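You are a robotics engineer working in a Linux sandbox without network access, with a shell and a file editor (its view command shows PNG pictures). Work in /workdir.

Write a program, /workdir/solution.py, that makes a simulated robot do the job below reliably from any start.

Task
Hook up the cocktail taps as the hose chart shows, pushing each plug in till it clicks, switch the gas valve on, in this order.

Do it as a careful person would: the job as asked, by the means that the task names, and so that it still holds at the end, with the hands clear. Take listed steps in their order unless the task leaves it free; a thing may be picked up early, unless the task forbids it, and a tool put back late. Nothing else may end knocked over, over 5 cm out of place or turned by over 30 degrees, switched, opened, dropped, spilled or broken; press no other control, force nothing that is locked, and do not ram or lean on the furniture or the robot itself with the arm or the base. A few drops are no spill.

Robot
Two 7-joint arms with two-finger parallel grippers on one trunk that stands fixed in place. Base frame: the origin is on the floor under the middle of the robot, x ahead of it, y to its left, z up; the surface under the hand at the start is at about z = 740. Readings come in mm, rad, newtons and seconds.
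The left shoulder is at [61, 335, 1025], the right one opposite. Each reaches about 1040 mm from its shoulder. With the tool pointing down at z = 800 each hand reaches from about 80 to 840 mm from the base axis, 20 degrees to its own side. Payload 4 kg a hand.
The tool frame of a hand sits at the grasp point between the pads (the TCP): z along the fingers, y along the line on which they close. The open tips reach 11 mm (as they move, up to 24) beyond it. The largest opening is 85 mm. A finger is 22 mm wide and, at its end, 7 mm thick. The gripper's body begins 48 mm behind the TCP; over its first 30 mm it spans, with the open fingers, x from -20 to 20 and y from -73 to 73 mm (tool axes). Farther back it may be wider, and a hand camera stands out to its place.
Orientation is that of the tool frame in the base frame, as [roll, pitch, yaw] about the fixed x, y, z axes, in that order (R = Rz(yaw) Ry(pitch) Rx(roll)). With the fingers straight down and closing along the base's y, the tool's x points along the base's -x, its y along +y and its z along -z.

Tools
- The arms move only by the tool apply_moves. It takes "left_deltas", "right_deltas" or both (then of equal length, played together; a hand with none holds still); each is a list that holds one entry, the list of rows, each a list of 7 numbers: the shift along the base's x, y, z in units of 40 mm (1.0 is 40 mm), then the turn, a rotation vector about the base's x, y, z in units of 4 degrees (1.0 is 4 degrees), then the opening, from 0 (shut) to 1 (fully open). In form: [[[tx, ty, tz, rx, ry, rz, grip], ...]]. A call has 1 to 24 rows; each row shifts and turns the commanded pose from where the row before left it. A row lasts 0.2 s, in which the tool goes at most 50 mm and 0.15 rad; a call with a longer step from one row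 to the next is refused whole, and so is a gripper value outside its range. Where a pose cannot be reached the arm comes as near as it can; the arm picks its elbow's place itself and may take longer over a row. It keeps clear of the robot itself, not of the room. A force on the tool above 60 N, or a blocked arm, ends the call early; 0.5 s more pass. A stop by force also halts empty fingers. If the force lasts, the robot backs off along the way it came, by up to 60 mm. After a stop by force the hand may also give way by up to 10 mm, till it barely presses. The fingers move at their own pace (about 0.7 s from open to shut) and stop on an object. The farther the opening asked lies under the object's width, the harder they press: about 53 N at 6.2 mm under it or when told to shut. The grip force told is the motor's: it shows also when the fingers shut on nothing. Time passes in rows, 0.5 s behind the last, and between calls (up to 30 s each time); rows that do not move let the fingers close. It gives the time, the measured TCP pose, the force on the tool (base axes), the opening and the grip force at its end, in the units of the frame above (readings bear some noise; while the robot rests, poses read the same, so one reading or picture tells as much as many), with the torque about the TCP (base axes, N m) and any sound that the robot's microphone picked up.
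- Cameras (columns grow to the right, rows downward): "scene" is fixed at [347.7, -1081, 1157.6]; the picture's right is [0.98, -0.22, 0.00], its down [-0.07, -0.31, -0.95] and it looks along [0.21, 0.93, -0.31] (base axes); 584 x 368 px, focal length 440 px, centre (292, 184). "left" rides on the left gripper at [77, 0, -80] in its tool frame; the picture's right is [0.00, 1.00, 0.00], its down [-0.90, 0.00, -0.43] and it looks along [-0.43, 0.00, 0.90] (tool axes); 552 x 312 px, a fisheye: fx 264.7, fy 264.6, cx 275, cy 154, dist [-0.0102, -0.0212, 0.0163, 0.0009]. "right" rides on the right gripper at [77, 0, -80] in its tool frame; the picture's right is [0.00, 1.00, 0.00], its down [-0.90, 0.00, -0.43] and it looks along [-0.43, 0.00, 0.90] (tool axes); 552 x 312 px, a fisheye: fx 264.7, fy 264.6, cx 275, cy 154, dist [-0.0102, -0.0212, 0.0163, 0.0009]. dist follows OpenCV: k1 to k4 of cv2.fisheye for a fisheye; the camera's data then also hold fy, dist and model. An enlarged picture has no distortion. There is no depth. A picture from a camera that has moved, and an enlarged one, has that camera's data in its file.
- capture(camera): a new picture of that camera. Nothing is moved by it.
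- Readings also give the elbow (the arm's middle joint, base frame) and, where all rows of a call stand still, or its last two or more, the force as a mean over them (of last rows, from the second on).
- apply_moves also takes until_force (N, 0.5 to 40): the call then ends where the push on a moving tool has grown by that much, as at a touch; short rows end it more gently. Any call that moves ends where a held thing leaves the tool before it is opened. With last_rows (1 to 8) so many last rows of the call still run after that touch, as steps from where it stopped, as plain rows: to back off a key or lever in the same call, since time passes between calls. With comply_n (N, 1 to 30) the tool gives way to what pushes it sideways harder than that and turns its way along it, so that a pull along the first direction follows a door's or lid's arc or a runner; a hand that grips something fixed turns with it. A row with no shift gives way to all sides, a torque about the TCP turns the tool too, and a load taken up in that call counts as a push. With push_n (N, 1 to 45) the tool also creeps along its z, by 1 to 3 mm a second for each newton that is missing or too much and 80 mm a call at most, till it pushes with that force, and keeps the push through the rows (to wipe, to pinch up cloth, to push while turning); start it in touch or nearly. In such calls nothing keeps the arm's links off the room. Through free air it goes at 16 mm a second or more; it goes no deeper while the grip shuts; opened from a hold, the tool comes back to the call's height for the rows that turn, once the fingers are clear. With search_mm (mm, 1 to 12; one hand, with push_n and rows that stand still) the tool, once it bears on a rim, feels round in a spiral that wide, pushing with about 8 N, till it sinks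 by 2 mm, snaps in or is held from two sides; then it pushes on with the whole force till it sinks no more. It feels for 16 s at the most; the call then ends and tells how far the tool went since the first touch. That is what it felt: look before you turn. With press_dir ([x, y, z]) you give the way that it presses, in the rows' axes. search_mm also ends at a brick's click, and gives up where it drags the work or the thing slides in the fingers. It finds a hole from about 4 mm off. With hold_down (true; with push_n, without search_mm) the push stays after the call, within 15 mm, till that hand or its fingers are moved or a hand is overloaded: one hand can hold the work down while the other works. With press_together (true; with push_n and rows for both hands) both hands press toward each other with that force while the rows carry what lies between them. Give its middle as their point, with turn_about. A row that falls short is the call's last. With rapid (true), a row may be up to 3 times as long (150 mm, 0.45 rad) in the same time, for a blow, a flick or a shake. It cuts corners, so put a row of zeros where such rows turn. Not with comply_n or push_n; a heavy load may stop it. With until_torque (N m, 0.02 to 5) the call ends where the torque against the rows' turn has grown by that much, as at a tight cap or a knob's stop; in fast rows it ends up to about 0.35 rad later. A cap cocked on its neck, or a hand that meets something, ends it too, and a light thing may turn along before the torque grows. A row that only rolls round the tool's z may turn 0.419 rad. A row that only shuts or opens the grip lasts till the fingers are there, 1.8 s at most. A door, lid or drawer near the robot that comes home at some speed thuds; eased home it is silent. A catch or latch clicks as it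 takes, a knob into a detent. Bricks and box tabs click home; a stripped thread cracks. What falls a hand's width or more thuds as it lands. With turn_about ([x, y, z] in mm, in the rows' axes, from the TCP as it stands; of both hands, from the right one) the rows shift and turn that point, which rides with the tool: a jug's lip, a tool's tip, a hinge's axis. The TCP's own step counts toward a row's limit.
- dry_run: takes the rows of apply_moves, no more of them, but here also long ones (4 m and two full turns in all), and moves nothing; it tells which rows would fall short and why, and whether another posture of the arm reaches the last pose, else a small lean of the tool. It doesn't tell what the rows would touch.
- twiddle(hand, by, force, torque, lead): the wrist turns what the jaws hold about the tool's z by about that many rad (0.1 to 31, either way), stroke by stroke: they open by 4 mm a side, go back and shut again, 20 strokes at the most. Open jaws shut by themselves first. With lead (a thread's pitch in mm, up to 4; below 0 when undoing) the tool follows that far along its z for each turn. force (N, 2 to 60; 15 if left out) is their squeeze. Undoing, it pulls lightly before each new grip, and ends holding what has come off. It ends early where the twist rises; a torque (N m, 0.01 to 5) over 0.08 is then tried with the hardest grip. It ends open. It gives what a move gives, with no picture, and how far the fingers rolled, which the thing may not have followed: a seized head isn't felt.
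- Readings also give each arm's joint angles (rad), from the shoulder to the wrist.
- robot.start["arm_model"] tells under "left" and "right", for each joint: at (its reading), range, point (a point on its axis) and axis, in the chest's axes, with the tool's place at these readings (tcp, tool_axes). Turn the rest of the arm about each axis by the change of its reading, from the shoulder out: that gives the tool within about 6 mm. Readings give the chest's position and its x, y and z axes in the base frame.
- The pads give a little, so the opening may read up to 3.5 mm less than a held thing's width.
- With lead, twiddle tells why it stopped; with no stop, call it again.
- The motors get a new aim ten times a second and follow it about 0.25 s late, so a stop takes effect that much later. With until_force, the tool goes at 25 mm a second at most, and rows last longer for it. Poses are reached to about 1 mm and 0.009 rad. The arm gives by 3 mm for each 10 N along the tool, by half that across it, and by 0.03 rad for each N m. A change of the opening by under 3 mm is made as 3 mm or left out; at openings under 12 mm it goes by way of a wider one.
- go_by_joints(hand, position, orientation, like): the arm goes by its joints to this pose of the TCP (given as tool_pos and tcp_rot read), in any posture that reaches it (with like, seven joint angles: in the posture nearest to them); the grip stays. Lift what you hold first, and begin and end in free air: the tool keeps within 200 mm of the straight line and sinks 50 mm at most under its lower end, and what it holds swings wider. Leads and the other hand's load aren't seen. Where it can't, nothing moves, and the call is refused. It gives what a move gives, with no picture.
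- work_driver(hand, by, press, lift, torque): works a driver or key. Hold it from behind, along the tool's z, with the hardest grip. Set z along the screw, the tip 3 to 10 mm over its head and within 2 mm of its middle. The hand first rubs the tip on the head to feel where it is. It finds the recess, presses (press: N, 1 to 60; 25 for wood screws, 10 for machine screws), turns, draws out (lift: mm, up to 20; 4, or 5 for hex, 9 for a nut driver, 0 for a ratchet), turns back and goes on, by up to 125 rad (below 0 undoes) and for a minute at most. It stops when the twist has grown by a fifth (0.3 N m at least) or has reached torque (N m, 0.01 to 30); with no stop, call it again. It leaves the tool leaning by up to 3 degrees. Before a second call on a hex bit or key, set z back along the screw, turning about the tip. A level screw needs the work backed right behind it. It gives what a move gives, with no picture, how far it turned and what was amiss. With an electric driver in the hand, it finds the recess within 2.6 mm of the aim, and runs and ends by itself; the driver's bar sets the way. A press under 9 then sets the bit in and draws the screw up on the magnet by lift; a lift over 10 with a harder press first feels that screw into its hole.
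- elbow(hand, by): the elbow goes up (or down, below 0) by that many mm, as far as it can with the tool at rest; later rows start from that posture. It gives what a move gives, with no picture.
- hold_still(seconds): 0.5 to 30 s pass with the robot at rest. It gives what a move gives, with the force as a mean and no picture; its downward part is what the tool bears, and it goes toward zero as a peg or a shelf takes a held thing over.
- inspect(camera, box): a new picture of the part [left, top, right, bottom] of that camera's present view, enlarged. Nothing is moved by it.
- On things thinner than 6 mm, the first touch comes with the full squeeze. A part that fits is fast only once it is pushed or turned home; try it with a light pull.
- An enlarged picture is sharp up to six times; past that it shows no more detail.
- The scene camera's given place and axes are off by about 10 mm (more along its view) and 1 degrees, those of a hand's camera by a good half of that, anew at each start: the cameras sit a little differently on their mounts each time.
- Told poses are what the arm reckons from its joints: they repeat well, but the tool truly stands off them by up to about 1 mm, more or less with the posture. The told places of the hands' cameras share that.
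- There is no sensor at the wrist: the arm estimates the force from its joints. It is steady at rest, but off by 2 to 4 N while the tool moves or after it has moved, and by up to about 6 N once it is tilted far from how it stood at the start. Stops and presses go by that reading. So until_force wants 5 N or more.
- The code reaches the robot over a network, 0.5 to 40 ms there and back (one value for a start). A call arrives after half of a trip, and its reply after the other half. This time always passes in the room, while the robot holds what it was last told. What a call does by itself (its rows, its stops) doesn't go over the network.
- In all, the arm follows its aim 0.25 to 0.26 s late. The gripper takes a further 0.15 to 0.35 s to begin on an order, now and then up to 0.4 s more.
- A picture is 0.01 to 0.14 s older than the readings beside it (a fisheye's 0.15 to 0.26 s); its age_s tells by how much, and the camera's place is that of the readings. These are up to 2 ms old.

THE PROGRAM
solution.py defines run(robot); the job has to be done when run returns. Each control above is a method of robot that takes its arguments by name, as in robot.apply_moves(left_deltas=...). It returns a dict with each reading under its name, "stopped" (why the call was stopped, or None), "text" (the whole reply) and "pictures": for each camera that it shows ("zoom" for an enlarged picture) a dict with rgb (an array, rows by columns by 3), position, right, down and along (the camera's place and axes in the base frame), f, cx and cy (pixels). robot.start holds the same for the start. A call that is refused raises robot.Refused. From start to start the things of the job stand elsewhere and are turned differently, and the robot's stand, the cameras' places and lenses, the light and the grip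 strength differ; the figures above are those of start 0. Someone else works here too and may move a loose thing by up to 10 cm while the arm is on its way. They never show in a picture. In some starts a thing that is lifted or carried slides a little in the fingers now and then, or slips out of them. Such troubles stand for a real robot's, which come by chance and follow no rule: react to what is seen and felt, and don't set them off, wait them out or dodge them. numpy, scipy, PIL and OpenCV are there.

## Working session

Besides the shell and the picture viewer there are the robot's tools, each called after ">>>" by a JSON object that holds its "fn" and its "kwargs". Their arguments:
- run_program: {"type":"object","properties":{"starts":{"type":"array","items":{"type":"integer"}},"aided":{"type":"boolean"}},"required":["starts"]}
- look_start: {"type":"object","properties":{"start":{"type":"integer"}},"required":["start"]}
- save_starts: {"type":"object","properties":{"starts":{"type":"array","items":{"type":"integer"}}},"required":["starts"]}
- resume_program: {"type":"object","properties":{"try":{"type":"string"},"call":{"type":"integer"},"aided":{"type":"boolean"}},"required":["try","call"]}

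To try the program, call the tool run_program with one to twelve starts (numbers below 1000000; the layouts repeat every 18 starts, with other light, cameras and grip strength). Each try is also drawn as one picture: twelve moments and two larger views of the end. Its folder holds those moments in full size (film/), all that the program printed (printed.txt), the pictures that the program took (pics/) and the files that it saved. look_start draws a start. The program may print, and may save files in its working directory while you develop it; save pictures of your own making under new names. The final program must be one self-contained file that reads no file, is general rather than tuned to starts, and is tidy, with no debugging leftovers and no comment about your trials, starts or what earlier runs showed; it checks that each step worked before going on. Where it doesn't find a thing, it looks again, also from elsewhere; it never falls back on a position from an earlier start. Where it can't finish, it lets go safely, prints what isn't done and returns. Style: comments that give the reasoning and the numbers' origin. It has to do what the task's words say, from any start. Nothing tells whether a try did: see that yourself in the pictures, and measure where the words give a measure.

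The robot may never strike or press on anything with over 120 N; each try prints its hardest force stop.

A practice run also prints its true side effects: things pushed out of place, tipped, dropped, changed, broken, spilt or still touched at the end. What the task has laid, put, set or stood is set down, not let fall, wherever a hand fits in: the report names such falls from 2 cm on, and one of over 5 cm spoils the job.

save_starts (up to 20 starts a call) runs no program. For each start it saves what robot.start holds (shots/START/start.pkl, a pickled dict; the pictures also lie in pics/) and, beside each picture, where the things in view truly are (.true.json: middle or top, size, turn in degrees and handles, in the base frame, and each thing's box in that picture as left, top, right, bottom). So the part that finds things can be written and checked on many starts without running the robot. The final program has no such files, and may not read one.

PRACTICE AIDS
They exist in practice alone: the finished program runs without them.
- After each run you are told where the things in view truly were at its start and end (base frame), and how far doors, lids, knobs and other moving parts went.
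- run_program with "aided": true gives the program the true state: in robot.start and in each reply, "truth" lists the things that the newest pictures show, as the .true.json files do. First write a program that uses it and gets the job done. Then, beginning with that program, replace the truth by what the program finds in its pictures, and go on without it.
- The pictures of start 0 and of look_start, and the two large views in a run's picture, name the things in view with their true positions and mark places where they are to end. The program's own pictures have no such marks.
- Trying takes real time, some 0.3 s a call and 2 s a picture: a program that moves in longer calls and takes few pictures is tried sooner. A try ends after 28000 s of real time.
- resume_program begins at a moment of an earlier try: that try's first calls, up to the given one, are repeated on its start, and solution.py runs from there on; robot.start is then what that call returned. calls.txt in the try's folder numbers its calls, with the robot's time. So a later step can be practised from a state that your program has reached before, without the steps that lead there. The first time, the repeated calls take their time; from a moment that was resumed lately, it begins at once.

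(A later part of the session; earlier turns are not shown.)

```bash
cd /workdir && cat src/i_job.py
```

```text
# ---------------------------------------------------------------------------- the job

CRUISE = 165.0                   # at this height the fingers clear the units and the valve
LOOKOUT = (223.0, 370.0)         # out and up: from here a camera sees the counter's whole depth
LOOKOUT_SIDES = {"left": -80.0, "right": -620.0}
APART = 420.0                    # between the hands, so that neither wrist is in the way
CARRY = 190.0                    # a hose held at both ends sags by less than this
AT_EASE = 400.0                  # a hose with one end in rests with the other so far to the side
DOORSTEP = 62.0                  # plugs come down so far out, inside the finished hoses' loops
VALVE_OPENING = 42.0             # the fingers then bear 7 mm inside the handle's ends
SURE, DOUBTFUL = 0.7, 0.45       # scores: a plug for sure; worth an enlarged picture


class Job:
    def __init__(self, robot):
        self.rig = Rig(robot)
        self.station = self.bench = self.links = None
        self.held = {}               # hand: its grip
        self.left_at = None          # where a plug last left the fingers
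        self.strangers = []          # the other hoses' plugs, as they lay when this one was begun
        self.valve_open = False

    # -- getting about

    def rise(self, hand):
        pose = self.rig.pose(hand)
        short = TABLE + CRUISE - pose.at[2]
        return pose.shifted(short * UP) if short > 25 else pose

    def travel(self, goals, rest=3):
        """Take empty hands to these poses, over everything. Tells whether they got there."""
        for again in (False, True):
            for hand in goals:
                if again or not self.rig.well_poised(hand):
                    self.poise(hand)
            if self.rig.move({hand: [self.rise(hand), goal] for hand, goal in goals.items()}, rest=rest):
                return True
        return False

    def poise(self, hand):
        """Go back to the working posture, from well above and before the equipment."""
        station, pose = self.station, self.rig.pose(hand)
        clear = station.place(max(station.out(pose.at), 180), station.side(pose.at),
                              max(pose.at[2] - TABLE, 300))
        self.rig.move({hand: [self.rise(hand), Pose(clear, *pose.angles)]})
        self.rig.turn_wrist_over(hand)

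    def lookout(self, side):
        return Pose(self.station.place(LOOKOUT[0], side, LOOKOUT[1]), self.station.yaw)

    def make_way(self, hand, at):
        """Send the other hand aside, if it is empty, as this one is to go to `at`."""
        other = OTHER[hand]
        now, way = self.rig.at(other), SIDE[other]
        limit = way * self.station.side(at) + APART
        if other not in self.held and (way * self.station.side(now) < limit - 20 or now[2] < TABLE + 300):
            self.travel({other: self.lookout(way * max(limit, way * LOOKOUT_SIDES[other]))}, rest=0)

    # -- getting to know the place

    def find_units(self):
        """Place the row roughly, looking round from above if the first pictures don't show it."""
        rig = self.rig
        self.station = find_station(rig.start_views())
        for hand in ("right", "left"):
            if not (rig.turn_wrist_over(hand) or rig.turn_wrist_over(hand)):
                raise Failure(f"the {hand} arm can't take up its working posture")
        for yaw in (0, -25, 25):
            if self.station is None:
                rig.move({hand: [Pose(np.array([330, 230 * SIDE[hand], TABLE + 400]), yaw, 15)]
                          for hand in HANDS}, rest=3)
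                self.station = find_station([rig.capture(hand) for hand in HANDS])
        if self.station is None:
            raise Failure("the row of units isn't seen")

    def read_links(self):
        """Read the chart behind the row, from a second and third place if need be."""
        rig, station = self.rig, self.station
        for out, side, height, tilt in ((135, -310, 520, 52), (170, -400, 480, 55), (100, -250, 560, 45),
                                        (200, -340, 540, 48)):
            at = station.place(out, side, height)
            hand = "left" if at[1] > 0 else "right"
            self.make_way(hand, at)
            self.travel({hand: Pose(at, station.yaw, tilt)}, rest=1)
            places = chart_blocks(rig.capture(hand), station)
            if places is not None:
                self.links = read_chart(rig.zoom(hand, places[::20, ::20]), station)
            self.poise(hand)
            if self.links:
                return
        raise Failure("the hose chart can't be read")

    def calibrate(self):
        """Look at the sockets from several sides: turning about them tells an offset
        of a camera on its hand from an offset of the whole row."""
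        rig, told, views = self.rig, dict(self.rig.mount), []
        for extra in (0, 25):
            for sides, yaw, distance, height in (((0, -425), 0, 120, 200), ((-85, -595), 40, 110, 190),
                                                 ((-85, -595), -40, 110, 190), ((-255, -680), 0, 80, 180)):
                facing = self.station.yaw + yaw
                aims = {hand: self.station.place(0, side + extra, height + extra)
                        for hand, side in zip(HANDS, sides)}
                self.travel({hand: Pose(aim - distance * heading(facing), facing, 15)
                             for hand, aim in aims.items()})
                for hand, aim in aims.items():
                    around = grid([*aim[:2], TABLE + SOCKET_HEIGHT], self.station.left, UP, 150, 50, 50)
                    views.append((hand, rig.zoom(hand, around)))
            station, mounts, counts = calibrate(views, self.station, told)
            if min(counts.values()) >= 9:
                self.station, rig.mount = station, mounts
                return
        raise Failure("too few sockets are seen")

    # -- finding plugs

    def look_down(self, hand, middle, half_length, half_depth):
        station = self.station
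        middle = np.array([middle[0], middle[1], TABLE])
        corners = [middle + i * (half_length + 25) * station.left + j * half_depth * station.inward
                   for i in (-1, 1) for j in (-1, 1)]
        return TopView(self.rig.zoom(hand, corners), middle, half_length, half_depth, station)

    def seek(self, colour, tops, behind, most):
        """The plugs of this colour in the top views, of which there are `most` at the most.
        Doubtful finds get an enlarged look."""
        sources = {plug: top.view.hand for top in tops for plug in top.plugs(colour, 10, behind)}
        found = []
        for plug in distinct(sources)[:most + 4]:
            if DOUBTFUL < plug.score < SURE and len(found) <= most:
                view = self.rig.zoom(sources[plug], grid(plug.at, [1, 0, 0], [0, 1, 0], 50, 50, 50))
                plug = fit_lying(view, plug)
            elif plug.score < SURE:
                continue
            if plug.score > DOUBTFUL + 0.1:
                found.append(plug)
        return found

    def survey(self, shift, behind):
        """Look over the whole counter with both hands; `shift` changes the point of view."""
        bench = self.bench
        self.travel({hand: self.lookout(LOOKOUT_SIDES[hand] + shift) for hand in HANDS})
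        bench.tops = [self.look_down(hand, self.station.place(180, LOOKOUT_SIDES[hand] + half, 0), 190, 180)
                      for hand in HANDS for half in (160, -170)]
        wanting = [colour for *ports, colour in self.links for port in ports if port not in bench.seated]
        bench.loose = [plug for colour in sorted(set(wanting))
                       for plug in self.seek(colour, bench.tops, behind, wanting.count(colour))]

    def look_closely(self, hand, plug):
        """Hover over a plug and place it exactly. Gives the top view, or None if it has gone."""
        over = plug.at + 32 * heading(plug.yaw)      # the plug is then 12 degrees off the vertical
        pose = Pose(np.array([over[0], over[1], TABLE + CRUISE]), self.bench.facing(hand, plug.yaw))
        self.make_way(hand, pose.at)
        if not self.travel({hand: pose}):
            return None
        top = self.look_down(hand, plug.at, 55, 55)
        finds = top.plugs(plug.colour, 3, plug.at - HOSE_SPAN * plug.axis) + [fit_lying(top.view, plug)]
        near = [seen for seen in finds if distance(seen.at, plug.at) < 30 and seen.score > DOUBTFUL + 0.05]
        if not near:
            return None
        seen = max(near, key=lambda seen: seen.score - distance(seen.at, plug.at) / 100)
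        plug.at, plug.axis, plug.score = seen.at, seen.axis, seen.score
        return top

    # -- taking plugs and setting them down

    def holds(self, grip):
        """By the opening: a body is 16 mm thick, a nipple or ferrule 7 to 9, and the pads give."""
        low, high = (13.0, 17.5) if abs(grip.along) < BODY_HALF else (3.0, 11.0)
        return self.held.get(grip.hand) is grip and low < self.rig.gap(grip.hand) < high

    def held_plug(self, grip):
        """The plug where the grip has it, by the arm's readings."""
        axes = self.rig.axes(grip.hand)
        return Plug(grip.plug.colour, self.rig.at(grip.hand) + axes @ grip.middle, axes @ grip.axis)

    def descend(self, hand, pose):
        """Go down along the fingers, the last part by feel. Gives how far short they stay."""
        rig, back = self.rig, -pose.axes[:, 2]
        if (rig.move({hand: [pose.shifted(120 * back), pose.shifted(55 * back)]}, step=30)
                and rig.move({hand: [pose.shifted(10 * back)]}, step=5, until_force=10)):
            rig.move({hand: [pose]}, step=2.5, until_force=10)
        return distance(rig.at(hand), pose.at)

    def close_on(self, grip):
        """Go down to the grip and shut. Tells whether the plug is held; if not, the hand is up again."""
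        rig, hand = self.rig, grip.hand
        rig.opening[hand] = grip.opening
        short = self.descend(hand, grip.pose)
        if short < 9:                                # else the fingers stand on something, above the plug
            rig.grip(hand, 0)
            self.held[hand] = grip
        if not self.holds(grip):
            self.let_go(hand, grip.opening + 3)
            return False
        grip.firm &= short < 3
        grip.note(grip.plug, rig.at(hand), rig.axes(hand))
        grip.middle[1] = 0                           # shutting has centred it
        return True

    def let_go(self, hand, opening=OPENING):
        if hand in self.held:
            self.left_at = self.held_plug(self.held.pop(hand)).at
        self.rig.grip(hand, opening)
        self.rig.shift(hand, -110 * self.rig.axes(hand)[:, 2], step=25)

    def rake(self, hand, plug):
        """Draw a plug that can't be gripped away from the fronts or the edge, by its hose."""
        rig, inward = self.rig, 1 if self.station.out(plug.at) > COUNTER_DEPTH / 2 else -1
        pose = self.bench.rake_pose(hand, plug, inward)
        if pose:
            rig.opening[hand] = 0.0
            if self.travel({hand: pose.shifted(-170 * pose.axes[:, 2])}):
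                if self.descend(hand, pose) < 14:
                    rig.shift(hand, (85 + 10 * inward) * inward * self.station.inward, step=5, until_force=20)
                rig.shift(hand, -110 * pose.axes[:, 2], step=25)
            rig.opening[hand] = OPENING

    def take(self, plug, takers, tops):
        """One try at gripping the plug, firmly with one of the takers if that can be done.
        Gives the grip, or None if the plug has to be looked for anew."""
        bench, free = self.bench, [hand for hand in HANDS if hand not in self.held]
        grip = bench.best_grip(plug, free, takers, tops)
        hand = grip.hand if grip else min(free, key=lambda hand: distance(plug.at, self.rig.shoulder[hand]))
        self.rig.opening[hand] = OPENING
        top = self.look_closely(hand, plug)
        grip = top and bench.best_grip(plug, [hand], takers, [top])
        if grip and self.close_on(grip):
            return grip
        out = self.station.out(plug.at)              # past the edge a plug sags, and is seen amiss
        if out > COUNTER_DEPTH - 15 or (top and not grip and not 80 < out < COUNTER_DEPTH - 80):
            self.rake(hand, plug)
        bench.miss(plug, grip.along if grip else 10)
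        return None

    def put_down(self, grip, takers=(), tops=(), fits=None, yaw=None):
        """Set the held plug down: on a clear spot that `fits`, if one is found, else where it is."""
        rig, hand, plug = self.rig, grip.hand, grip.plug
        if fits and self.holds(grip):
            held, start = self.held_plug(grip), rig.pose(hand)
            yaw = start.yaw if yaw is None else self.bench.facing(hand, yaw)
            plug.at, plug.axis = held.at + (TABLE + PLUG_RADIUS - held.at[2]) * UP, heading(held.yaw)
            spot = self.bench.free_spot(plug, yaw, hand, takers, tops, fits)
            if spot is not None:
                self.make_way(hand, spot)
                # On a long way the fingers must clear other plugs, on a short one only hoses.
                height = max(held.at[2] - spot[2], min(20 + distance(spot, plug.at) / 8, 50))
                over = Pose.placing(grip.middle, spot + height * UP, yaw, grip.pose.tilt,
                                    np.clip(grip.pose.roll, -16, 16))
                lifted = start.shifted((spot[2] + height - held.at[2]) * UP)
                rig.move({hand: [lifted, over]}, step=15, until_force=15)
        if self.holds(grip):
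            rig.shift(hand, (TABLE + PLUG_RADIUS + 1 - self.held_plug(grip).at[2]) * UP, step=8, until_force=8)
        plug.axis = heading(self.held_plug(grip).yaw)
        self.let_go(hand, grip.opening)
        plug.at = np.array([*self.left_at[:2], TABLE + PLUG_RADIUS])

    def fetch(self, plug, takers, tops, fits, yaw=None):
        """Get a firm grip on the plug with one of the takers, towing it to a better place
        that `fits` if need be. Gives the grip, or None if it has to be looked for anew."""
        for _ in range(3):
            grip = self.take(plug, takers, tops)
            if grip is None or grip.firm:
                return grip
            self.put_down(grip, takers, tops, fits, yaw)
        return None

    # -- getting a hose out of the heap, and finding its other end

    def pull(self, lead, goal):
        """Take the held head to this pose; tells whether it is there. This goes by feel, as
        the tail may catch in a finished hose; it is then given slack and pulled harder."""
        for force in (12, 16, 20):
            way = goal.at - self.rig.at("left")
            there = self.rig.move({"left": [goal]}, step=20, until_force=force)
            if there or not self.holds(lead):
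                break
            self.rig.shift("left", -40 * unit(way), step=20)
        return there and self.holds(lead)

    def hang(self, lead):
        """Lift the hose by its head till it hangs free, so that whatever lay on it slides off.
< truncated lines 282-377 >
..._go("left")                      # the head has slipped out; the tail goes on alone
            return self.holds(grip) and self.bring(grip, port, height)
        return rig.arrived(hand, paths[hand][-1]) and self.holds(grip)

    def sight_held(self, grip, socket):
        """Measure how the plug really sits in the fingers; gives where the socket is seen."""
        guess, across = self.held_plug(grip), self.rig.axes(grip.hand)[:, 1]
        view = self.rig.zoom(grip.hand, grid(guess.at + 15 * guess.axis, guess.axis, across, 50, 25, 25))
        plug = fit_held(view, guess)
        if plug.score > DOUBTFUL:
            grip.note(plug, view.tcp, view.tool_axes)
        seen = find_socket(view, self.station, socket, 4)
        return socket if seen is None else seen

    def push_home(self, hand):
        """Push from 2 mm before the socket; tells whether the latch has clicked. The catch
        lies 11 mm on; a touch much sooner is the rim, and the hand feels round for the hole."""
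        rig, inward = self.rig, self.station.inward
        start, clicks = rig.at(hand), rig.clicks
        for search in (False, True):
            if search:
                rig.play({hand: [np.zeros(6)] * 8}, push_n=15, search_mm=5, press_dir=inward.tolist())
            rig.shift(hand, 45 * inward, step=3, until_force=12)
            if (rig.at(hand) - start) @ inward > 5:
                if rig.clicks == clicks:
                    rig.press(hand, inward)
                break
        return rig.clicks > clicks

    def insert(self, grip, port):
        """Push the held plug into the socket before it and let go. Tells whether it clicked."""
        rig, station, hand = self.rig, self.station, grip.hand

        def aim(socket, gap, **options):
            roll = self.bench.push_roll(grip, port)  # None: it has slid so that the hand would strike
            return roll is not None and rig.move(
                {hand: [grip.holding(socket - (gap + TIP) * station.inward, station.yaw, roll)]}, **options)

        for attempt in range(3):
            if attempt == 1:
                rig.brace(hand, station.inward)
            if not (aim(station.socket(port), 14, step=15, rest=3) and self.holds(grip)):
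                break
            seen = self.sight_held(grip, station.socket(port))
            if not aim(seen, 8, step=6):
                break
            aim(seen, 2, step=6, until_force=10)
            if self.push_home(hand):
                self.let_go(hand)
                self.bench.seated[port] = grip.plug.colour
                return True
            rig.shift(hand, -30 * station.inward, step=5)
        return False

    # -- one hose

    def choose(self, colour):
        """The plug to begin with, or None. The outermost hose goes first, as a finished
        hose's loop could push it off the counter. A plug that points right is the last resort."""
        bench = self.bench

        def cost(head):
            tail, grip = bench.likely_tail(head), bench.best_grip(head, HANDS, ["left"], bench.tops)
            out = (self.station.out(head.at) + self.station.out((tail or head).at)) / 2
            return ((grip.cost if grip else 60) - out + 60 * (tail is None) + 40 * bench.missed(head.at)
                    + 1000 * max(SURE - head.score, 0) + 500 * (head not in bench.heads()))

        return min((plug for plug in bench.loose if plug.colour == colour), key=cost, default=None)

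    def clear_way(self, chosen, port):
        """Tow one other head to the left, if the coming loop would lie over it or leave no
        room to get it away from the fronts. Tells whether anything was touched."""
        station, bench = self.station, self.bench
        for head in bench.heads():
            margin = 70 if station.out(head.at) > 60 else 250
            if (head is not chosen and station.side(head.at) < min(PORT_SIDES[port] + margin, 70)
                    and head.score > SURE - 0.08 and bench.missed(head.at) < 3):
                grip = self.take(head, ["left"], bench.tops)
                if grip and grip.hand == "left":
                    self.put_down(grip, ["left"], bench.tops, lambda spots: station.side(spots) > 80,
                                  station.yaw + 90)
                elif grip:
                    self.put_down(grip, ["left"], bench.tops, station.on_counter)
                if grip and station.side(head.at) < 70:
                    bench.miss(head)
                return True
        return False

    def lay(self, link):
        """Begin a hose: take both its ends, push the tail in and then the head."""
        station, bench, (head_port, tail_port, colour) = self.station, self.bench, link
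        head = self.choose(colour)
        if head is None or self.clear_way(head, head_port):
            return
        self.strangers = [plug for plug in bench.loose if plug is not head]
        lead = self.fetch(head, ["left"], bench.tops, station.on_counter, station.yaw + 90)
        if lead is None:
            return
        bench.loose.remove(head)
        for _ in range(3):
            if not (self.holds(lead) and self.rig.well_poised("left")):
                break
            grip = self.take_tail(lead)
            if grip is None:
                continue
            if self.bring(grip, tail_port, CARRY) and self.insert(grip, tail_port):
                if "left" in self.held:
                    self.close_loop(lead, head_port, tail_port)
                return
            if self.holds(grip):
                self.rig.move({"right": [grip.holding(
                    station.place(130, station.side(self.held_plug(grip).at), 80), station.yaw - 70)]}, step=15)
            self.put_down(grip)
        if "left" in self.held:
            self.put_down(lead, ["left"], bench.tops, station.on_counter)
            bench.miss(head)

    def close_loop(self, grip, port, partner):
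        """Push in the held plug of a hose that sits in `partner` already. If that fails or
        this hand can't reach the socket, it is set down where the stiff hose is at ease."""
        station, bench, hand = self.station, self.bench, grip.hand
        anchor = station.socket(partner)
        # The nearer the two sockets, the farther out the loop stands: it is then swung
        # higher, so that it comes down on the loose hoses and doesn't sweep them away.
        height = 235 - 0.4 * abs(PORT_SIDES[port] - PORT_SIDES[partner])
        if hand in bench.pushers(port) and self.holds(grip):
            there = self.bring(grip, port, height)
            if there and self.insert(grip, port):
                return
            if not there and self.holds(grip) and len(bench.pushers(port)) > 1:
                bench.too_far.add((hand, port))
            if self.holds(grip):
                self.rig.shift(hand, (TABLE + height - self.held_plug(grip).at[2]) * UP, step=15)
        way = math.copysign(1, partner - port)
        self.put_down(grip, bench.pushers(port), bench.tops, lambda spots: (
            np.abs(distance(spots, anchor) - AT_EASE - 30) < 35) & (way * (spots - anchor) @ station.left > 0),
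            station.yaw + 80 * way)

    def finish(self, port, partner, colour, patient):
        """Fetch the loose end of the hose that sits in `partner`, and push it in.

        That end lies near where it left the fingers, and not where another hose's plug
        lay before. While `patient`, it rather looks again than take any other.
        """
        bench, anchor = self.bench, self.station.socket(partner)

        def doubt(plug):
            lay_there = any(distance(plug.at, other.at) < 20 for other in self.strangers)
            return (min(distance(plug.at, self.left_at), 300) + 400 * lay_there
                    + 60 * bench.missed(plug.at) + 1000 * max(SURE - plug.score, 0))

        plug = min((plug for plug in bench.loose if plug.colour == colour
                    and distance(plug.at, anchor) < HOSE_SPAN + 20), key=doubt, default=None)
        if plug and (doubt(plug) < 200 or not patient):
            grip = self.fetch(plug, bench.pushers(port), bench.tops,
                              lambda spots: distance(spots, anchor) < AT_EASE + 70)
            if grip:
                self.close_loop(grip, port, partner)

    def hook_up(self, link):
        """Work on one line of the chart till both its plugs are in, looking afresh after each setback."""
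        *ports, colour = link
        for attempt in range(15):
            done = [port for port in ports if port in self.bench.seated]
            if len(done) == 2:
                return
            shift = (0, 0, 70, -70)[attempt % 4]
            if done:
                self.survey(shift, self.station.socket(done[0]))
                self.finish(sum(ports) - done[0], done[0], colour, patient=attempt % 4 != 3)
            else:
                self.survey(shift, self.station.place(180, np.mean(PORT_SIDES), 0))
                self.lay(link)
        if not all(port in self.bench.seated for port in ports):
            raise Failure(f"the hose from {PORTS[ports[0]]} to {PORTS[ports[1]]} can't be hooked up")

    # -- checking

    def look_at_port(self, port):
        """The plug that is seen in a socket, home or not, or None; and whether the hole is seen."""
        rig, station = self.rig, self.station
        socket = station.socket(port)
        over = Pose(station.place(35, PORT_SIDES[port], CRUISE), station.yaw, HOLD_TILT)
        hand = min(HANDS, key=lambda hand: rig.stretch(hand, over))
        self.make_way(hand, over.at)
        self.travel({hand: over})
        view = rig.zoom(hand, grid(socket - 25 * station.inward, station.left, station.inward, 40, 40, 40))
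        return (seated_plug(view, station, port, self.bench.seated[port]),
                find_socket(view, station, socket, 3) is not None)

    def check(self):
        """Look that every plug is still home, and press home those that have come out a
        little. Tells whether nothing was amiss."""
        station, bench, sound = self.station, self.bench, True
        for port in range(len(PORTS)):
            plug, hole = self.look_at_port(port)
            if (station.out(plug.at) < BODY_HALF + 4) if plug else not hole:
                continue
            sound, colour = False, bench.seated.pop(port)
            if plug:
                rolls = {hand: bench.push_roll(bench.grip_in_socket(hand, plug), port) or 0
                         for hand in bench.pushers(port)}
                hand = min(rolls, key=lambda hand: abs(rolls[hand]))
                grip = bench.grip_in_socket(hand, plug, rolls[hand])
                self.make_way(hand, plug.at)
                self.travel({hand: grip.pose.shifted(-120 * grip.pose.axes[:, 2])})
                if not self.close_on(grip):
                    bench.seated[port] = colour      # it is looked at again in the next round
                elif not self.insert(grip, port):
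                    self.close_loop(grip, port, next(i + j - port for i, j, _ in self.links if port in (i, j)))
        return sound

    # -- the valve

    def look_at_valve(self):
        """The handle's middle and its turn from OFF, seen from over it."""
        rig, station = self.rig, self.station
        pivot = station.place(*HANDLE_PLACE)
        self.make_way("left", pivot)
        rig.opening["left"] = 60.0
        for back, up in ((20, 95), (45, 110), (10, 80)):
            self.travel({"left": Pose(pivot - back * station.inward + up * UP, station.yaw, HOLD_TILT)})
            view = rig.zoom("left", grid(pivot, station.left, station.inward, 55, 55, 55))
            handle = find_handle(view, station)
            if handle:
                return handle
        raise Failure("the valve's handle isn't seen")

    def turn_valve(self, middle, turned, torque):
        """Turn the handle to ON with a finger behind each of its arms.

        It isn't gripped, so the hand can keep leaning toward the robot, which it needs
        for reach. The last degrees go slowly, till the stop is felt.
        """
        rig, station = self.rig, self.station
        # The fingers' inner corners touch the handle when they lag it by this angle.
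        lag = math.degrees(math.atan2(PAD_HALF, VALVE_OPENING / 2)
                           + math.asin(HANDLE_HALF[1] / math.hypot(PAD_HALF, VALVE_OPENING / 2)))

        def at(turn):
            yaw = turn - lag
            return Pose.placing([0, 0, 11], middle, station.yaw + yaw, *leaning(HOLD_TILT, yaw))

        start = at(turned - 25)
        rig.opening["left"] = VALVE_OPENING
        if (rig.move({"left": [start.shifted(70 * UP), start.shifted(30 * UP)]}, step=20)
                and rig.move({"left": [start]}, step=5, until_force=10)):
            slow = max(turned - 10, 75)
            if rig.move({"left": [at(turn) for turn in np.arange(turned - 20, slow, 5)]}, until_torque=3):
                rig.move({"left": [at(turn) for turn in np.arange(slow, 102, 1.2)]}, until_torque=torque)
            reached = rig.pose("left").yaw - station.yaw + lag
            rig.move({"left": [at(reached - 15)]})
        rig.move({"left": [rig.pose("left").shifted(70 * UP)]}, step=20)

    def open_valve(self):
        torques = [0.8, 1.5, 2.2]
        middle, turned = self.look_at_valve()
        while turned < 85:
            if not torques:
                raise Failure("the gas valve doesn't turn all the way")
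            self.turn_valve(middle, turned, torques.pop(0))
            middle, turned = self.look_at_valve()
        self.valve_open = True

    # -- the whole job

    def do(self):
        self.find_units()
        self.read_links()
        self.calibrate()
        self.bench = Bench(self.rig, self.station)
        for _ in range(3):
            # From right to left: the heads, by which the hoses are drawn, stay uncovered.
            for link in sorted(self.links, key=lambda link: -link[1]):
                self.hook_up(link)
            if self.check():
                self.open_valve()
                return
        raise Failure("the plugs don't stay in")

    def leave(self):
        """Set down whatever is still held, and take both hands up and away."""
        for grip in list(self.held.values()):
            self.put_down(grip, HANDS, self.bench.tops, self.station.on_counter)
        if self.station:
            self.travel({hand: self.lookout(LOOKOUT_SIDES[hand]) for hand in HANDS}, rest=0)

    def undone(self):
        seated = self.bench.seated if self.bench else {}
        return ([f"plug into {name}" for port, name in enumerate(PORTS) if port not in seated]
                + ["gas valve on"] * (not self.valve_open))


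def run(robot):
    job = Job(robot)
    for step in (job.do, job.leave):
        try:
            step()
        except (Failure, robot.Refused) as trouble:
            print("Stopped:", trouble)
    print("Not done: " + ", ".join(job.undone()) if job.undone() else "All hoses are in and the gas is on.")
```

```bash
cd /workdir && sed -n 278,382p src/i_job.py; cat src/e_plugs.py
```

```text
        return there and self.holds(lead)

    def hang(self, lead):
        """Lift the hose by its head till it hangs free, so that whatever lay on it slides off.

        A rising hose leaves the table within 300 mm of its head. So it is first drawn so
        far past the finished hoses, and then slips out from under them without lifting them.
        """
        station, head = self.station, self.held_plug(lead)
        side = max([0] + [PORT_SIDES[port] + 320 for port in self.bench.seated])
        out = min(np.clip(station.out(head.at), 140, 220), station.out(HANG_LINE * station.inward))
        drawn = station.place(out, max(side, station.side(head.at)), DRAW_HEIGHT)
        self.make_way("left", station.place(out, side, 0))
        return all(self.pull(lead, goal) for goal in (
            self.rig.pose("left").shifted((drawn - head.at) * UP), lead.holding(drawn, station.yaw + 90),
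            *(self.bench.aloft(lead, station.place(out, side, height), 90) for height in (450, HANG_HEIGHT))))

    def lay_down(self, lead):
        """Lay the hanging hose on top of the others, with its tail in a clear place.
        Gives that place, or None if the hand didn't get down with it in good order."""
        rig, station, bench = self.rig, self.station, self.bench
        side = station.side(LANDING)
        self.travel({"right": self.lookout(min(side - 150, station.side(rig.at("left")) - APART))})
        spot = bench.landing(lead, self.look_down("right", station.place(180, side, 0), 150, 180))
        over, *down = bench.laying(lead, spot)
        self.make_way("left", over.at)
        rig.swing_aloft(over)
        rig.move({"left": down}, step=22)
        if self.holds(lead) and rig.well_poised("left") and distance(rig.at("left"), down[-1].at) < 40:
            return spot
        bench.misses.append(spot)
        return None

    def watch_tail(self, lead, spot):
        """The plug that lies a hose's length behind the held head, or None; and the top view."""
        station, head, side = self.station, self.held_plug(lead), self.station.side(spot)
        self.travel({"right": self.lookout(side - 40)})
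        top = self.look_down("right", station.place(180, side, 0), 130, 180)
        tails = [plug for plug in self.seek(head.colour, [top], head.at, 2)
                 if plug.axis @ head.axis < 0 and -90 < distance(plug.at, head.at) - HOSE_SPAN < 30]
        return min(tails, default=None, key=lambda plug: (
            distance(plug.at, spot) - 200 * plug.score + 40 * self.bench.missed(plug.at))), top

    def one_hose(self, lead, grip):
        """Whether the two held plugs are ends of one hose: it then comes taut as the hands part."""
        rig = self.rig
        rig.shift("right", 5 * UP, rest=2)
        line = self.held_plug(lead).at - self.held_plug(grip).at
        before, way = rig.force("right"), unit(line)
        rig.shift("left", (HOSE_SPAN + 45) * way - line, step=3, rest=2, until_force=8)
        taut = rig.reading["stopped"] or (rig.force("right") - before) @ way > 3
        span = distance(self.held_plug(lead).at, self.held_plug(grip).at)
        rig.shift("left", (HOSE_SPAN - 25 - span) * way, step=20)
        return bool(taut) and span > HOSE_SPAN - 25 and self.holds(lead) and self.holds(grip)

    def take_tail(self, lead):
        """Get the held hose's other end into the right hand. Gives that grip, or None."""
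        spot = self.lay_down(lead) if self.hang(lead) else None
        if spot is None:
            return None
        station, head = self.station, self.held_plug(lead)

        def fits(spots):
            return (distance(spots, head.at) < HOSE_SPAN - 5) & ((spots - LANDING) @ station.left < 80)

        tail, top = self.watch_tail(lead, spot)
        grip = tail and self.fetch(tail, ["right"], [top], fits, station.yaw - 85)
        if grip and self.one_hose(lead, grip):
            return grip
        if grip:
            self.put_down(grip)
        self.bench.misses.append(spot)
        return None

    # -- pushing plugs in

    def bring(self, grip, port, height):
        """Swing the held plug round to before its socket, at this height over the table.
        If the left hand holds the hose's head, it goes along so that the hose stays slack."""
        rig, station, hand = self.rig, self.station, grip.hand
        held, start, goal = self.held_plug(grip), rig.pose(hand), PORT_SIDES[port]
        side, out, roll = station.side(held.at), station.out(held.at), self.bench.push_roll(grip, port)
        if roll is None:
            return False
        paths = {hand: [
            start.shifted((TABLE + height - held.at[2]) * UP),
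            grip.holding(station.place(max((out + DOORSTEP) / 2, 100), (side + goal) / 2, height),
                         (start.yaw + station.yaw) / 2, roll / 2),
            *(grip.holding(station.place(DOORSTEP, goal, up), station.yaw, roll)
              for up in (height, SOCKET_HEIGHT))]}
        if hand == "right" and "left" in self.held:
            lead = self.held["left"]
            sides = (side + HOSE_SPAN - 50, (side + goal) / 2 + AT_EASE + 60, goal + AT_EASE)
            outs = (station.out(self.held_plug(lead).at), 200, 200)
            paths["left"] = [lead.holding(station.place(out, side, height), station.yaw + 90)
                             for out, side in zip(outs, sides)]
        self.make_way(hand, station.place(0, -SIDE[hand] * max(-SIDE[hand] * side, -SIDE[hand] * goal), 0))
        rig.move(paths, step=22)
        if len(paths) > 1 and not self.holds(self.held["left"]):
            self.let_go("left")                      # the head has slipped out; the tail goes on alone
            return self.holds(grip) and self.bring(grip, port, height)
        return rig.arrived(hand, paths[hand][-1]) and self.holds(grip)

    def sight_held(self, grip, socket):
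        """Measure how the plug really sits in the fingers; gives where the socket is seen."""
# ---------------------------------------------------------------------------- plugs

@dataclass(eq=False)
class Plug:
    """A plug: the middle of its body, the way its nipple points, and how well it was seen."""
    colour: str
    at: np.ndarray
    axis: np.ndarray
    score: float = 0.0

    @property
    def yaw(self):
        return math.degrees(math.atan2(self.axis[1], self.axis[0]))

    @property
    def pitch(self):
        return math.degrees(math.asin(self.axis[2]))


def standing_out(logs, colour):
    """The measure in which a plug of this colour exceeds whatever lies round it."""
    return logs[..., 0] - logs[..., 1] if colour == "red" else logs[..., 1]


def firmness(contrast):
    """From 0 to 1 for an edge: a faint one in the sun must count nearly as a strong one."""
    contrast = np.maximum(contrast, 0)
    return contrast / (contrast + 0.12)


ANY, COLOURED, LIGHTER = range(3)        # how an edge's inner side differs from its outer one


def open_edges(slant):
    """Points on the edges of a plug in plain view, three to an edge, from close-ups of it.

    `slant` is the cotangent of the angle between the axis and the line of sight. A point
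    is (along, across, toward the camera, outward along, outward across). Each edge comes
    with its weight and its kind of contrast.
    """
    stretch = math.hypot(1, slant)               # lengths along the axis look shorter by this
    far = 1 if slant > 0 else -1                 # the half of a rim that makes the front outline

    def flank(first, last, radius, side):
        return [(a, side * radius, 0, 0, side) for a in np.linspace(first, last, 3)]

    def rim(along, radius, acrosses, half, outward):
        return [(along, b, half * math.sqrt(radius ** 2 - b ** 2), outward * stretch, 0.5 * b / radius)
                for b in acrosses]

    middle = (-1.8, 0, 1.8)
    edges = [(rim(TIP, 2.0, (-1, 0, 1), far, 1), 1.0, ANY),
             (rim(15.1, 7.5 if slant > 0 else 3.3, middle, 1, 1), 1.0, ANY),
             (rim(-BODY_HALF, 5.2, middle, 1, -1), 1.0, ANY),            # body to ferrule
             (rim(-FERRULE, 3.3, middle, 1, -1), 1.0, ANY)]              # ferrule to hose
    for side in (-1, 1):
        edges += [(flank(a, a + 6.5, PLUG_RADIUS, side), 1.0, COLOURED) for a in (-12.0, -2.5, 7.0)]
        edges += [(rim(15.3, 7.6, side * np.array([4.8, 5.6, 6.4]), far, 1), 1.5, COLOURED),
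                  (rim(-14.5, 7.6, side * np.array([5.9, 6.4, 6.9]), -far, -1), 1.0, COLOURED),
                  (flank(min(18 + 8 * max(slant, 0), 27), 28.5, 3.3, side), 0.7, ANY),
                  (flank(-21, -23.5, 4.5, side), 0.3, ANY)]
    return edges


def held_edges(slant):
    """The same for a plug between the fingers. Its flanks lie in deep shadow there, but
    its rings show, and their widths tell how far off they are."""
    edges = [([(a, 3.3 * side, 0, 0, side) for a in (26, 27.5, 29)], 0.5, ANY) for side in (-1, 1)]
    for along, radius, arc, count, weight, kind, way in (
            (-FERRULE, 3.8, 60, 1, 1.0, LIGHTER, 1), (-15.8, 4.5, 60, 1, 1.0, LIGHTER, -1),
            (-14.2, 7.9, 120, 5, 1.0, LIGHTER, 1), (15.25, 7.6, 80, 3, 1.5, COLOURED, 1),
            (TIP, 2.0, 50, 1, 1.0, ANY, 1)):
        angles = np.radians(np.linspace(-arc, arc, 3 * count))
        sin, cos = np.sin(angles), np.cos(angles)
        points = np.c_[along + 0 * sin, radius * sin, radius * cos, way * math.hypot(1, slant) * cos, way * sin]
        edges += [(three, weight, kind) for three in points.reshape(count, 3, 5)]
    return edges


def fit_edges(view, guess, left, model, spread, widths, starts):
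    """Lay a model's edges on those of the picture, from blunt to sharp by `widths`.

    Changes to the guess are told along it, to the `left` and up in mm, then as yaw and
    pitch in degrees. The search sets out from the best of the changes in `starts`, and
    `spread` tells how large they may be expected to be; 0 keeps a value. The score is
    about 0.75 for a clear plug.
    """
    spread = np.array(spread, float)
    frame = np.array([guess.axis, left, np.cross(guess.axis, left)])
    line = guess.at - view.position
    slant = line @ guess.axis / np.linalg.norm(np.cross(line, guess.axis))
    rows, weights, kinds = map(np.array, zip(*model(slant)))
    outward = np.pad(rows[..., 3:], ((0, 0), (0, 0), (0, 1)))
    pixel = np.linalg.norm(line) / view.focal[0]
    logs = log_colour(view.rgb)
    free = spread > 0

    def place(changes):
        axes = guess.axis + np.tan(np.radians(changes[:, 3:])) @ frame[1:]
        return guess.at + changes[:, :3] @ frame, axes / np.linalg.norm(axes, axis=1, keepdims=True)

    def scores(changes, image, width):
        middles, axes = place(changes)
        sides = np.cross(axes, middles - view.position)
        sides /= np.linalg.norm(sides, axis=1, keepdims=True)
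        own = np.stack([rows[..., :3] + way * width * outward for way in (-1, 1)]).reshape(-1, 3)
        points = middles[:, None] + own @ np.stack([axes, sides, np.cross(axes, sides)], 1)
        inner, outer = view.sample(points, image).reshape(len(changes), 2, -1, 3, 3).swapaxes(0, 1)
        step = inner - outer
        contrast = np.choose(kinds[:, None], [np.abs(step).max(-1), standing_out(step, guess.colour), step[..., 0]])
        # A geometric mean, so that a few strong edges can't make up for missing ones.
        return np.exp(np.log(firmness(contrast).mean(-1) + 0.15) @ weights / weights.sum()) - 0.15

    def best(changes, count, image, width):
        merit = scores(changes, image, width) - 0.01 * ((changes[:, free] / spread[free]) ** 2).sum(1)
        return changes[np.argsort(-merit, kind="stable")[:count]]

    def climb(change, image, width):
        for size in (0.6 * width, 0.25 * width):
            for _ in range(12):
                before, change = change, best(change + moves * size, 1, image, width)[0]
                if (change == before).all():
                    break
        return change

    moves = np.zeros((3 ** free.sum(), 5))
    moves[:, free] = list(itertools.product((0, -1, 1), repeat=free.sum()))
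    moves *= [1, 1, 1, 2.5, 5]
    if free[2]:                                  # the picture changes least along the line of sight
        moves[:, :3] = moves[:, :3] @ np.array([[1, 0, 0], [0, 1, 0], 4 * frame @ unit(line)])
    changes = np.array(starts, float)
    for width, count in zip(np.maximum(widths, 1.3 * pixel), (24, 8, 4, 2)):
        image = cv2.GaussianBlur(logs, (0, 0), 0.45 * width / pixel)
        changes = np.array([climb(change, image, width) for change in best(changes, count, image, width)])
    changes = best(changes, 1, image, width)
    middles, axes = place(changes)
    return Plug(guess.colour, middles[0], axes[0], scores(changes, image, width)[0])


def fit_level(view, guess, along, across, yaw, starts=(0,)):
    """Fit a level plug in plain view at a known height; `starts` are shifts along it."""
    return fit_edges(view, guess, heading(guess.yaw + 90), open_edges, (along, across, 0, yaw, 0),
                     (2.0, 1.2, 0.7, 0.5), [(start, 0, 0, 0, 0) for start in starts])


def fit_held(view, guess):
    """Fit the plug in the fingers. Mostly it has slid or turned but little between the pads.
    Its nipple is faint, and the socket behind may pass for it; so a place far from the
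    guess, as when it lay on another hose and sits deeper, counts only on clear evidence."""
    near, far = (fit_edges(view, guess, view.tool_axes[:, 1], held_edges, (4, 2, 3, 2.5, 7), (0.8, 0.45, 0.25),
                           list(itertools.product(alongs, (-0.8, 0, 0.8), ups, [0], pitches)))
                 for alongs, ups, pitches in ((range(-3, 4), (-2, 0, 2), range(-6, 7, 3)),
                                              (range(-9, 10), range(-4, 15, 2), range(-18, 19, 3))))
    return far if far.score > near.score + 0.06 else near


def trail(view, plug):
    """From 0 to 1: how clearly a hose leads away from the plug's ferrule."""
    clearness = []
    for turn in range(-40, 41, 10):
        way, side = heading(plug.yaw + 180 + turn), heading(plug.yaw + 90 + turn)
        places = grid(plug.at - FERRULE * plug.axis + 13.5 * way, side, way, 7, 10.5, 3.5)
        values = standing_out(log_colour(view.sample(places)), plug.colour)
        ridge = values[:, 2] - values[:, [0, 4]].mean(1)
        clearness.append(np.exp(np.log(firmness(ridge - 0.08) + 0.1).mean()) - 0.1)
    return max(clearness)


def fit_lying(view, guess):
    """Fit a plug on the table. Its two ends look much alike, so it is taken to point
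    against the guess only on clear evidence. Two hoses that cross have a plug's outline
    too, so the score is marked down if the body is patchy or duller than its hose."""
    fits = [fit_level(view, Plug(guess.colour, guess.at, way * guess.axis), 4, 3, 8) for way in (1, -1)]
    forward, backward = (fit.score + 0.3 * trail(view, fit) for fit in fits)
    plug = fits[1] if backward > forward + 0.14 else fits[0]
    plug.score = max(fit.score for fit in fits)
    side = unit(np.cross(plug.axis, plug.at - view.position))
    body = log_colour(view.sample(grid(plug.at, plug.axis, side, 10, 5, 2.5)))
    around = log_colour(view.sample(grid(plug.at, plug.axis, side, 40, 24, 4.0)))
    if (np.median(standing_out(body, "red")) > 0.45) != (plug.colour == "red"):
        plug.score = 0.0
    body, around = standing_out(body, plug.colour), standing_out(around, plug.colour)
    patchy = np.median(np.ptp(body, axis=0)) - 0.25
    dull = np.percentile(around, 90) - np.median(body)
    plug.score -= 0.15 * max(patchy, 0) + 0.3 * max(dull, 0)
    return plug


class TopView:
    """A view cast on the plane of the lying plugs' axes, one pixel to the millimetre."""

    def __init__(self, view, middle, half_length, half_depth, station):
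        self.view = view
        self.axes = np.array([-station.left, -station.inward])
        self.places = grid([middle[0], middle[1], TABLE + PLUG_RADIUS], *self.axes,
                           half_length, half_depth, 1.0)
        self.seen = view.shows(self.places, 8) & station.on_counter(self.places, -40)
        self.logs = cv2.GaussianBlur(log_colour(view.sample(self.places)), (0, 0), 0.9)
        self.clutter = self._clutter()

    def _cells(self, points):
        uv = np.rint((np.asarray(points) - self.places[0, 0]) @ self.axes.T).astype(int)
        inside = np.clip(uv, 0, np.array(self.seen.shape[::-1]) - 1)
        return (inside[..., 1], inside[..., 0]), (inside == uv).all(-1)

    def covers(self, points):
        cells, inside = self._cells(points)
        return inside & self.seen[cells]

    def taken(self, points):
        """Whether a hose or plug is seen at these places."""
        return self.covers(points) & self.clutter[self._cells(points)[0]]

    def _clutter(self):
        # Hoses are both narrow and lighter than most of what lies round them; a patch of
        # sun is only the latter, a strip of table between two shadows only the former.
        light = self.logs[..., 0].copy()
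        narrow = cv2.morphologyEx(light, cv2.MORPH_TOPHAT, disc(15))
        lighter = light - cv2.medianBlur((light * 44 + 0.5).astype(np.uint8), 61) / 44
        peak = cv2.dilate(narrow, disc(7))
        burnt_out = light > log_colour(245)
        white = (narrow > np.maximum(0.14, 0.5 * peak)) & ((lighter > 0.14) | burnt_out)
        white |= burnt_out & (narrow > 0.06)
        red = standing_out(self.logs, "red")
        mask = (white | (red - np.median(red) > 0.45)).astype(np.uint8)
        return cv2.morphologyEx(mask, cv2.MORPH_OPEN, disc(3)) > 0

    def plugs(self, colour, most, behind):
        """Plugs of this colour, the best seen first: oblongs of a body's size are sought
        in all places and directions, and the `most` best are then fitted. They are
        expected to point away from the place `behind`."""
        rim, (height, width) = 24, self.seen.shape
        padded = np.pad(standing_out(self.logs, colour), rim, mode="edge")

        def read(yaw, along, across):
            u, v = np.rint(self.axes @ (along * heading(yaw) + across * heading(yaw + 90))).astype(int)
            return padded[rim + v:rim + v + height:2, rim + u:rim + u + width:2]

        yaws, oblong = np.arange(0.0, 180.0, 7.5), []
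        for yaw in yaws:
            total = 0
            for i, j in itertools.product((-1, 1), repeat=2):
                flank = sum(read(yaw, a * i, 5.5 * j) - read(yaw, a * i, 10.5 * j) for a in (3, 11)) / 2
                corner = read(yaw, 11 * i, 5.5 * j) - read(yaw, 21 * i, 6.5 * j)
                total = total + np.log(firmness(flank) + 0.1) + np.log(firmness(corner) + 0.1)
            oblong.append(np.exp(total / 8) - 0.1)
        best, yaw_at = np.max(oblong, 0) * self.seen[::2, ::2], yaws[np.argmax(oblong, 0)]
        places, found = self.places[::2, ::2], []
        for _ in range(most):
            at = np.unravel_index(best.argmax(), best.shape)
            if best[at] < 0.2:
                break
            best[np.linalg.norm(places - places[at], axis=-1) < 13] = 0
            axis = heading(yaw_at[at])
            axis *= math.copysign(1, axis @ (places[at] - behind))
            found.append(fit_lying(self.view, Plug(colour, places[at], axis)))
        return distinct(found)


def distinct(plugs):
    """Of plugs that lie in one another's place, keep the best seen."""
    kept = []
    for plug in sorted(plugs, key=lambda plug: -plug.score):
        if all(abs((plug.at - k.at) @ k.axis) > 28 or np.linalg.norm(np.cross(plug.at - k.at, k.axis)) > 11
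               for k in kept):
            kept.append(plug)
    return kept
```

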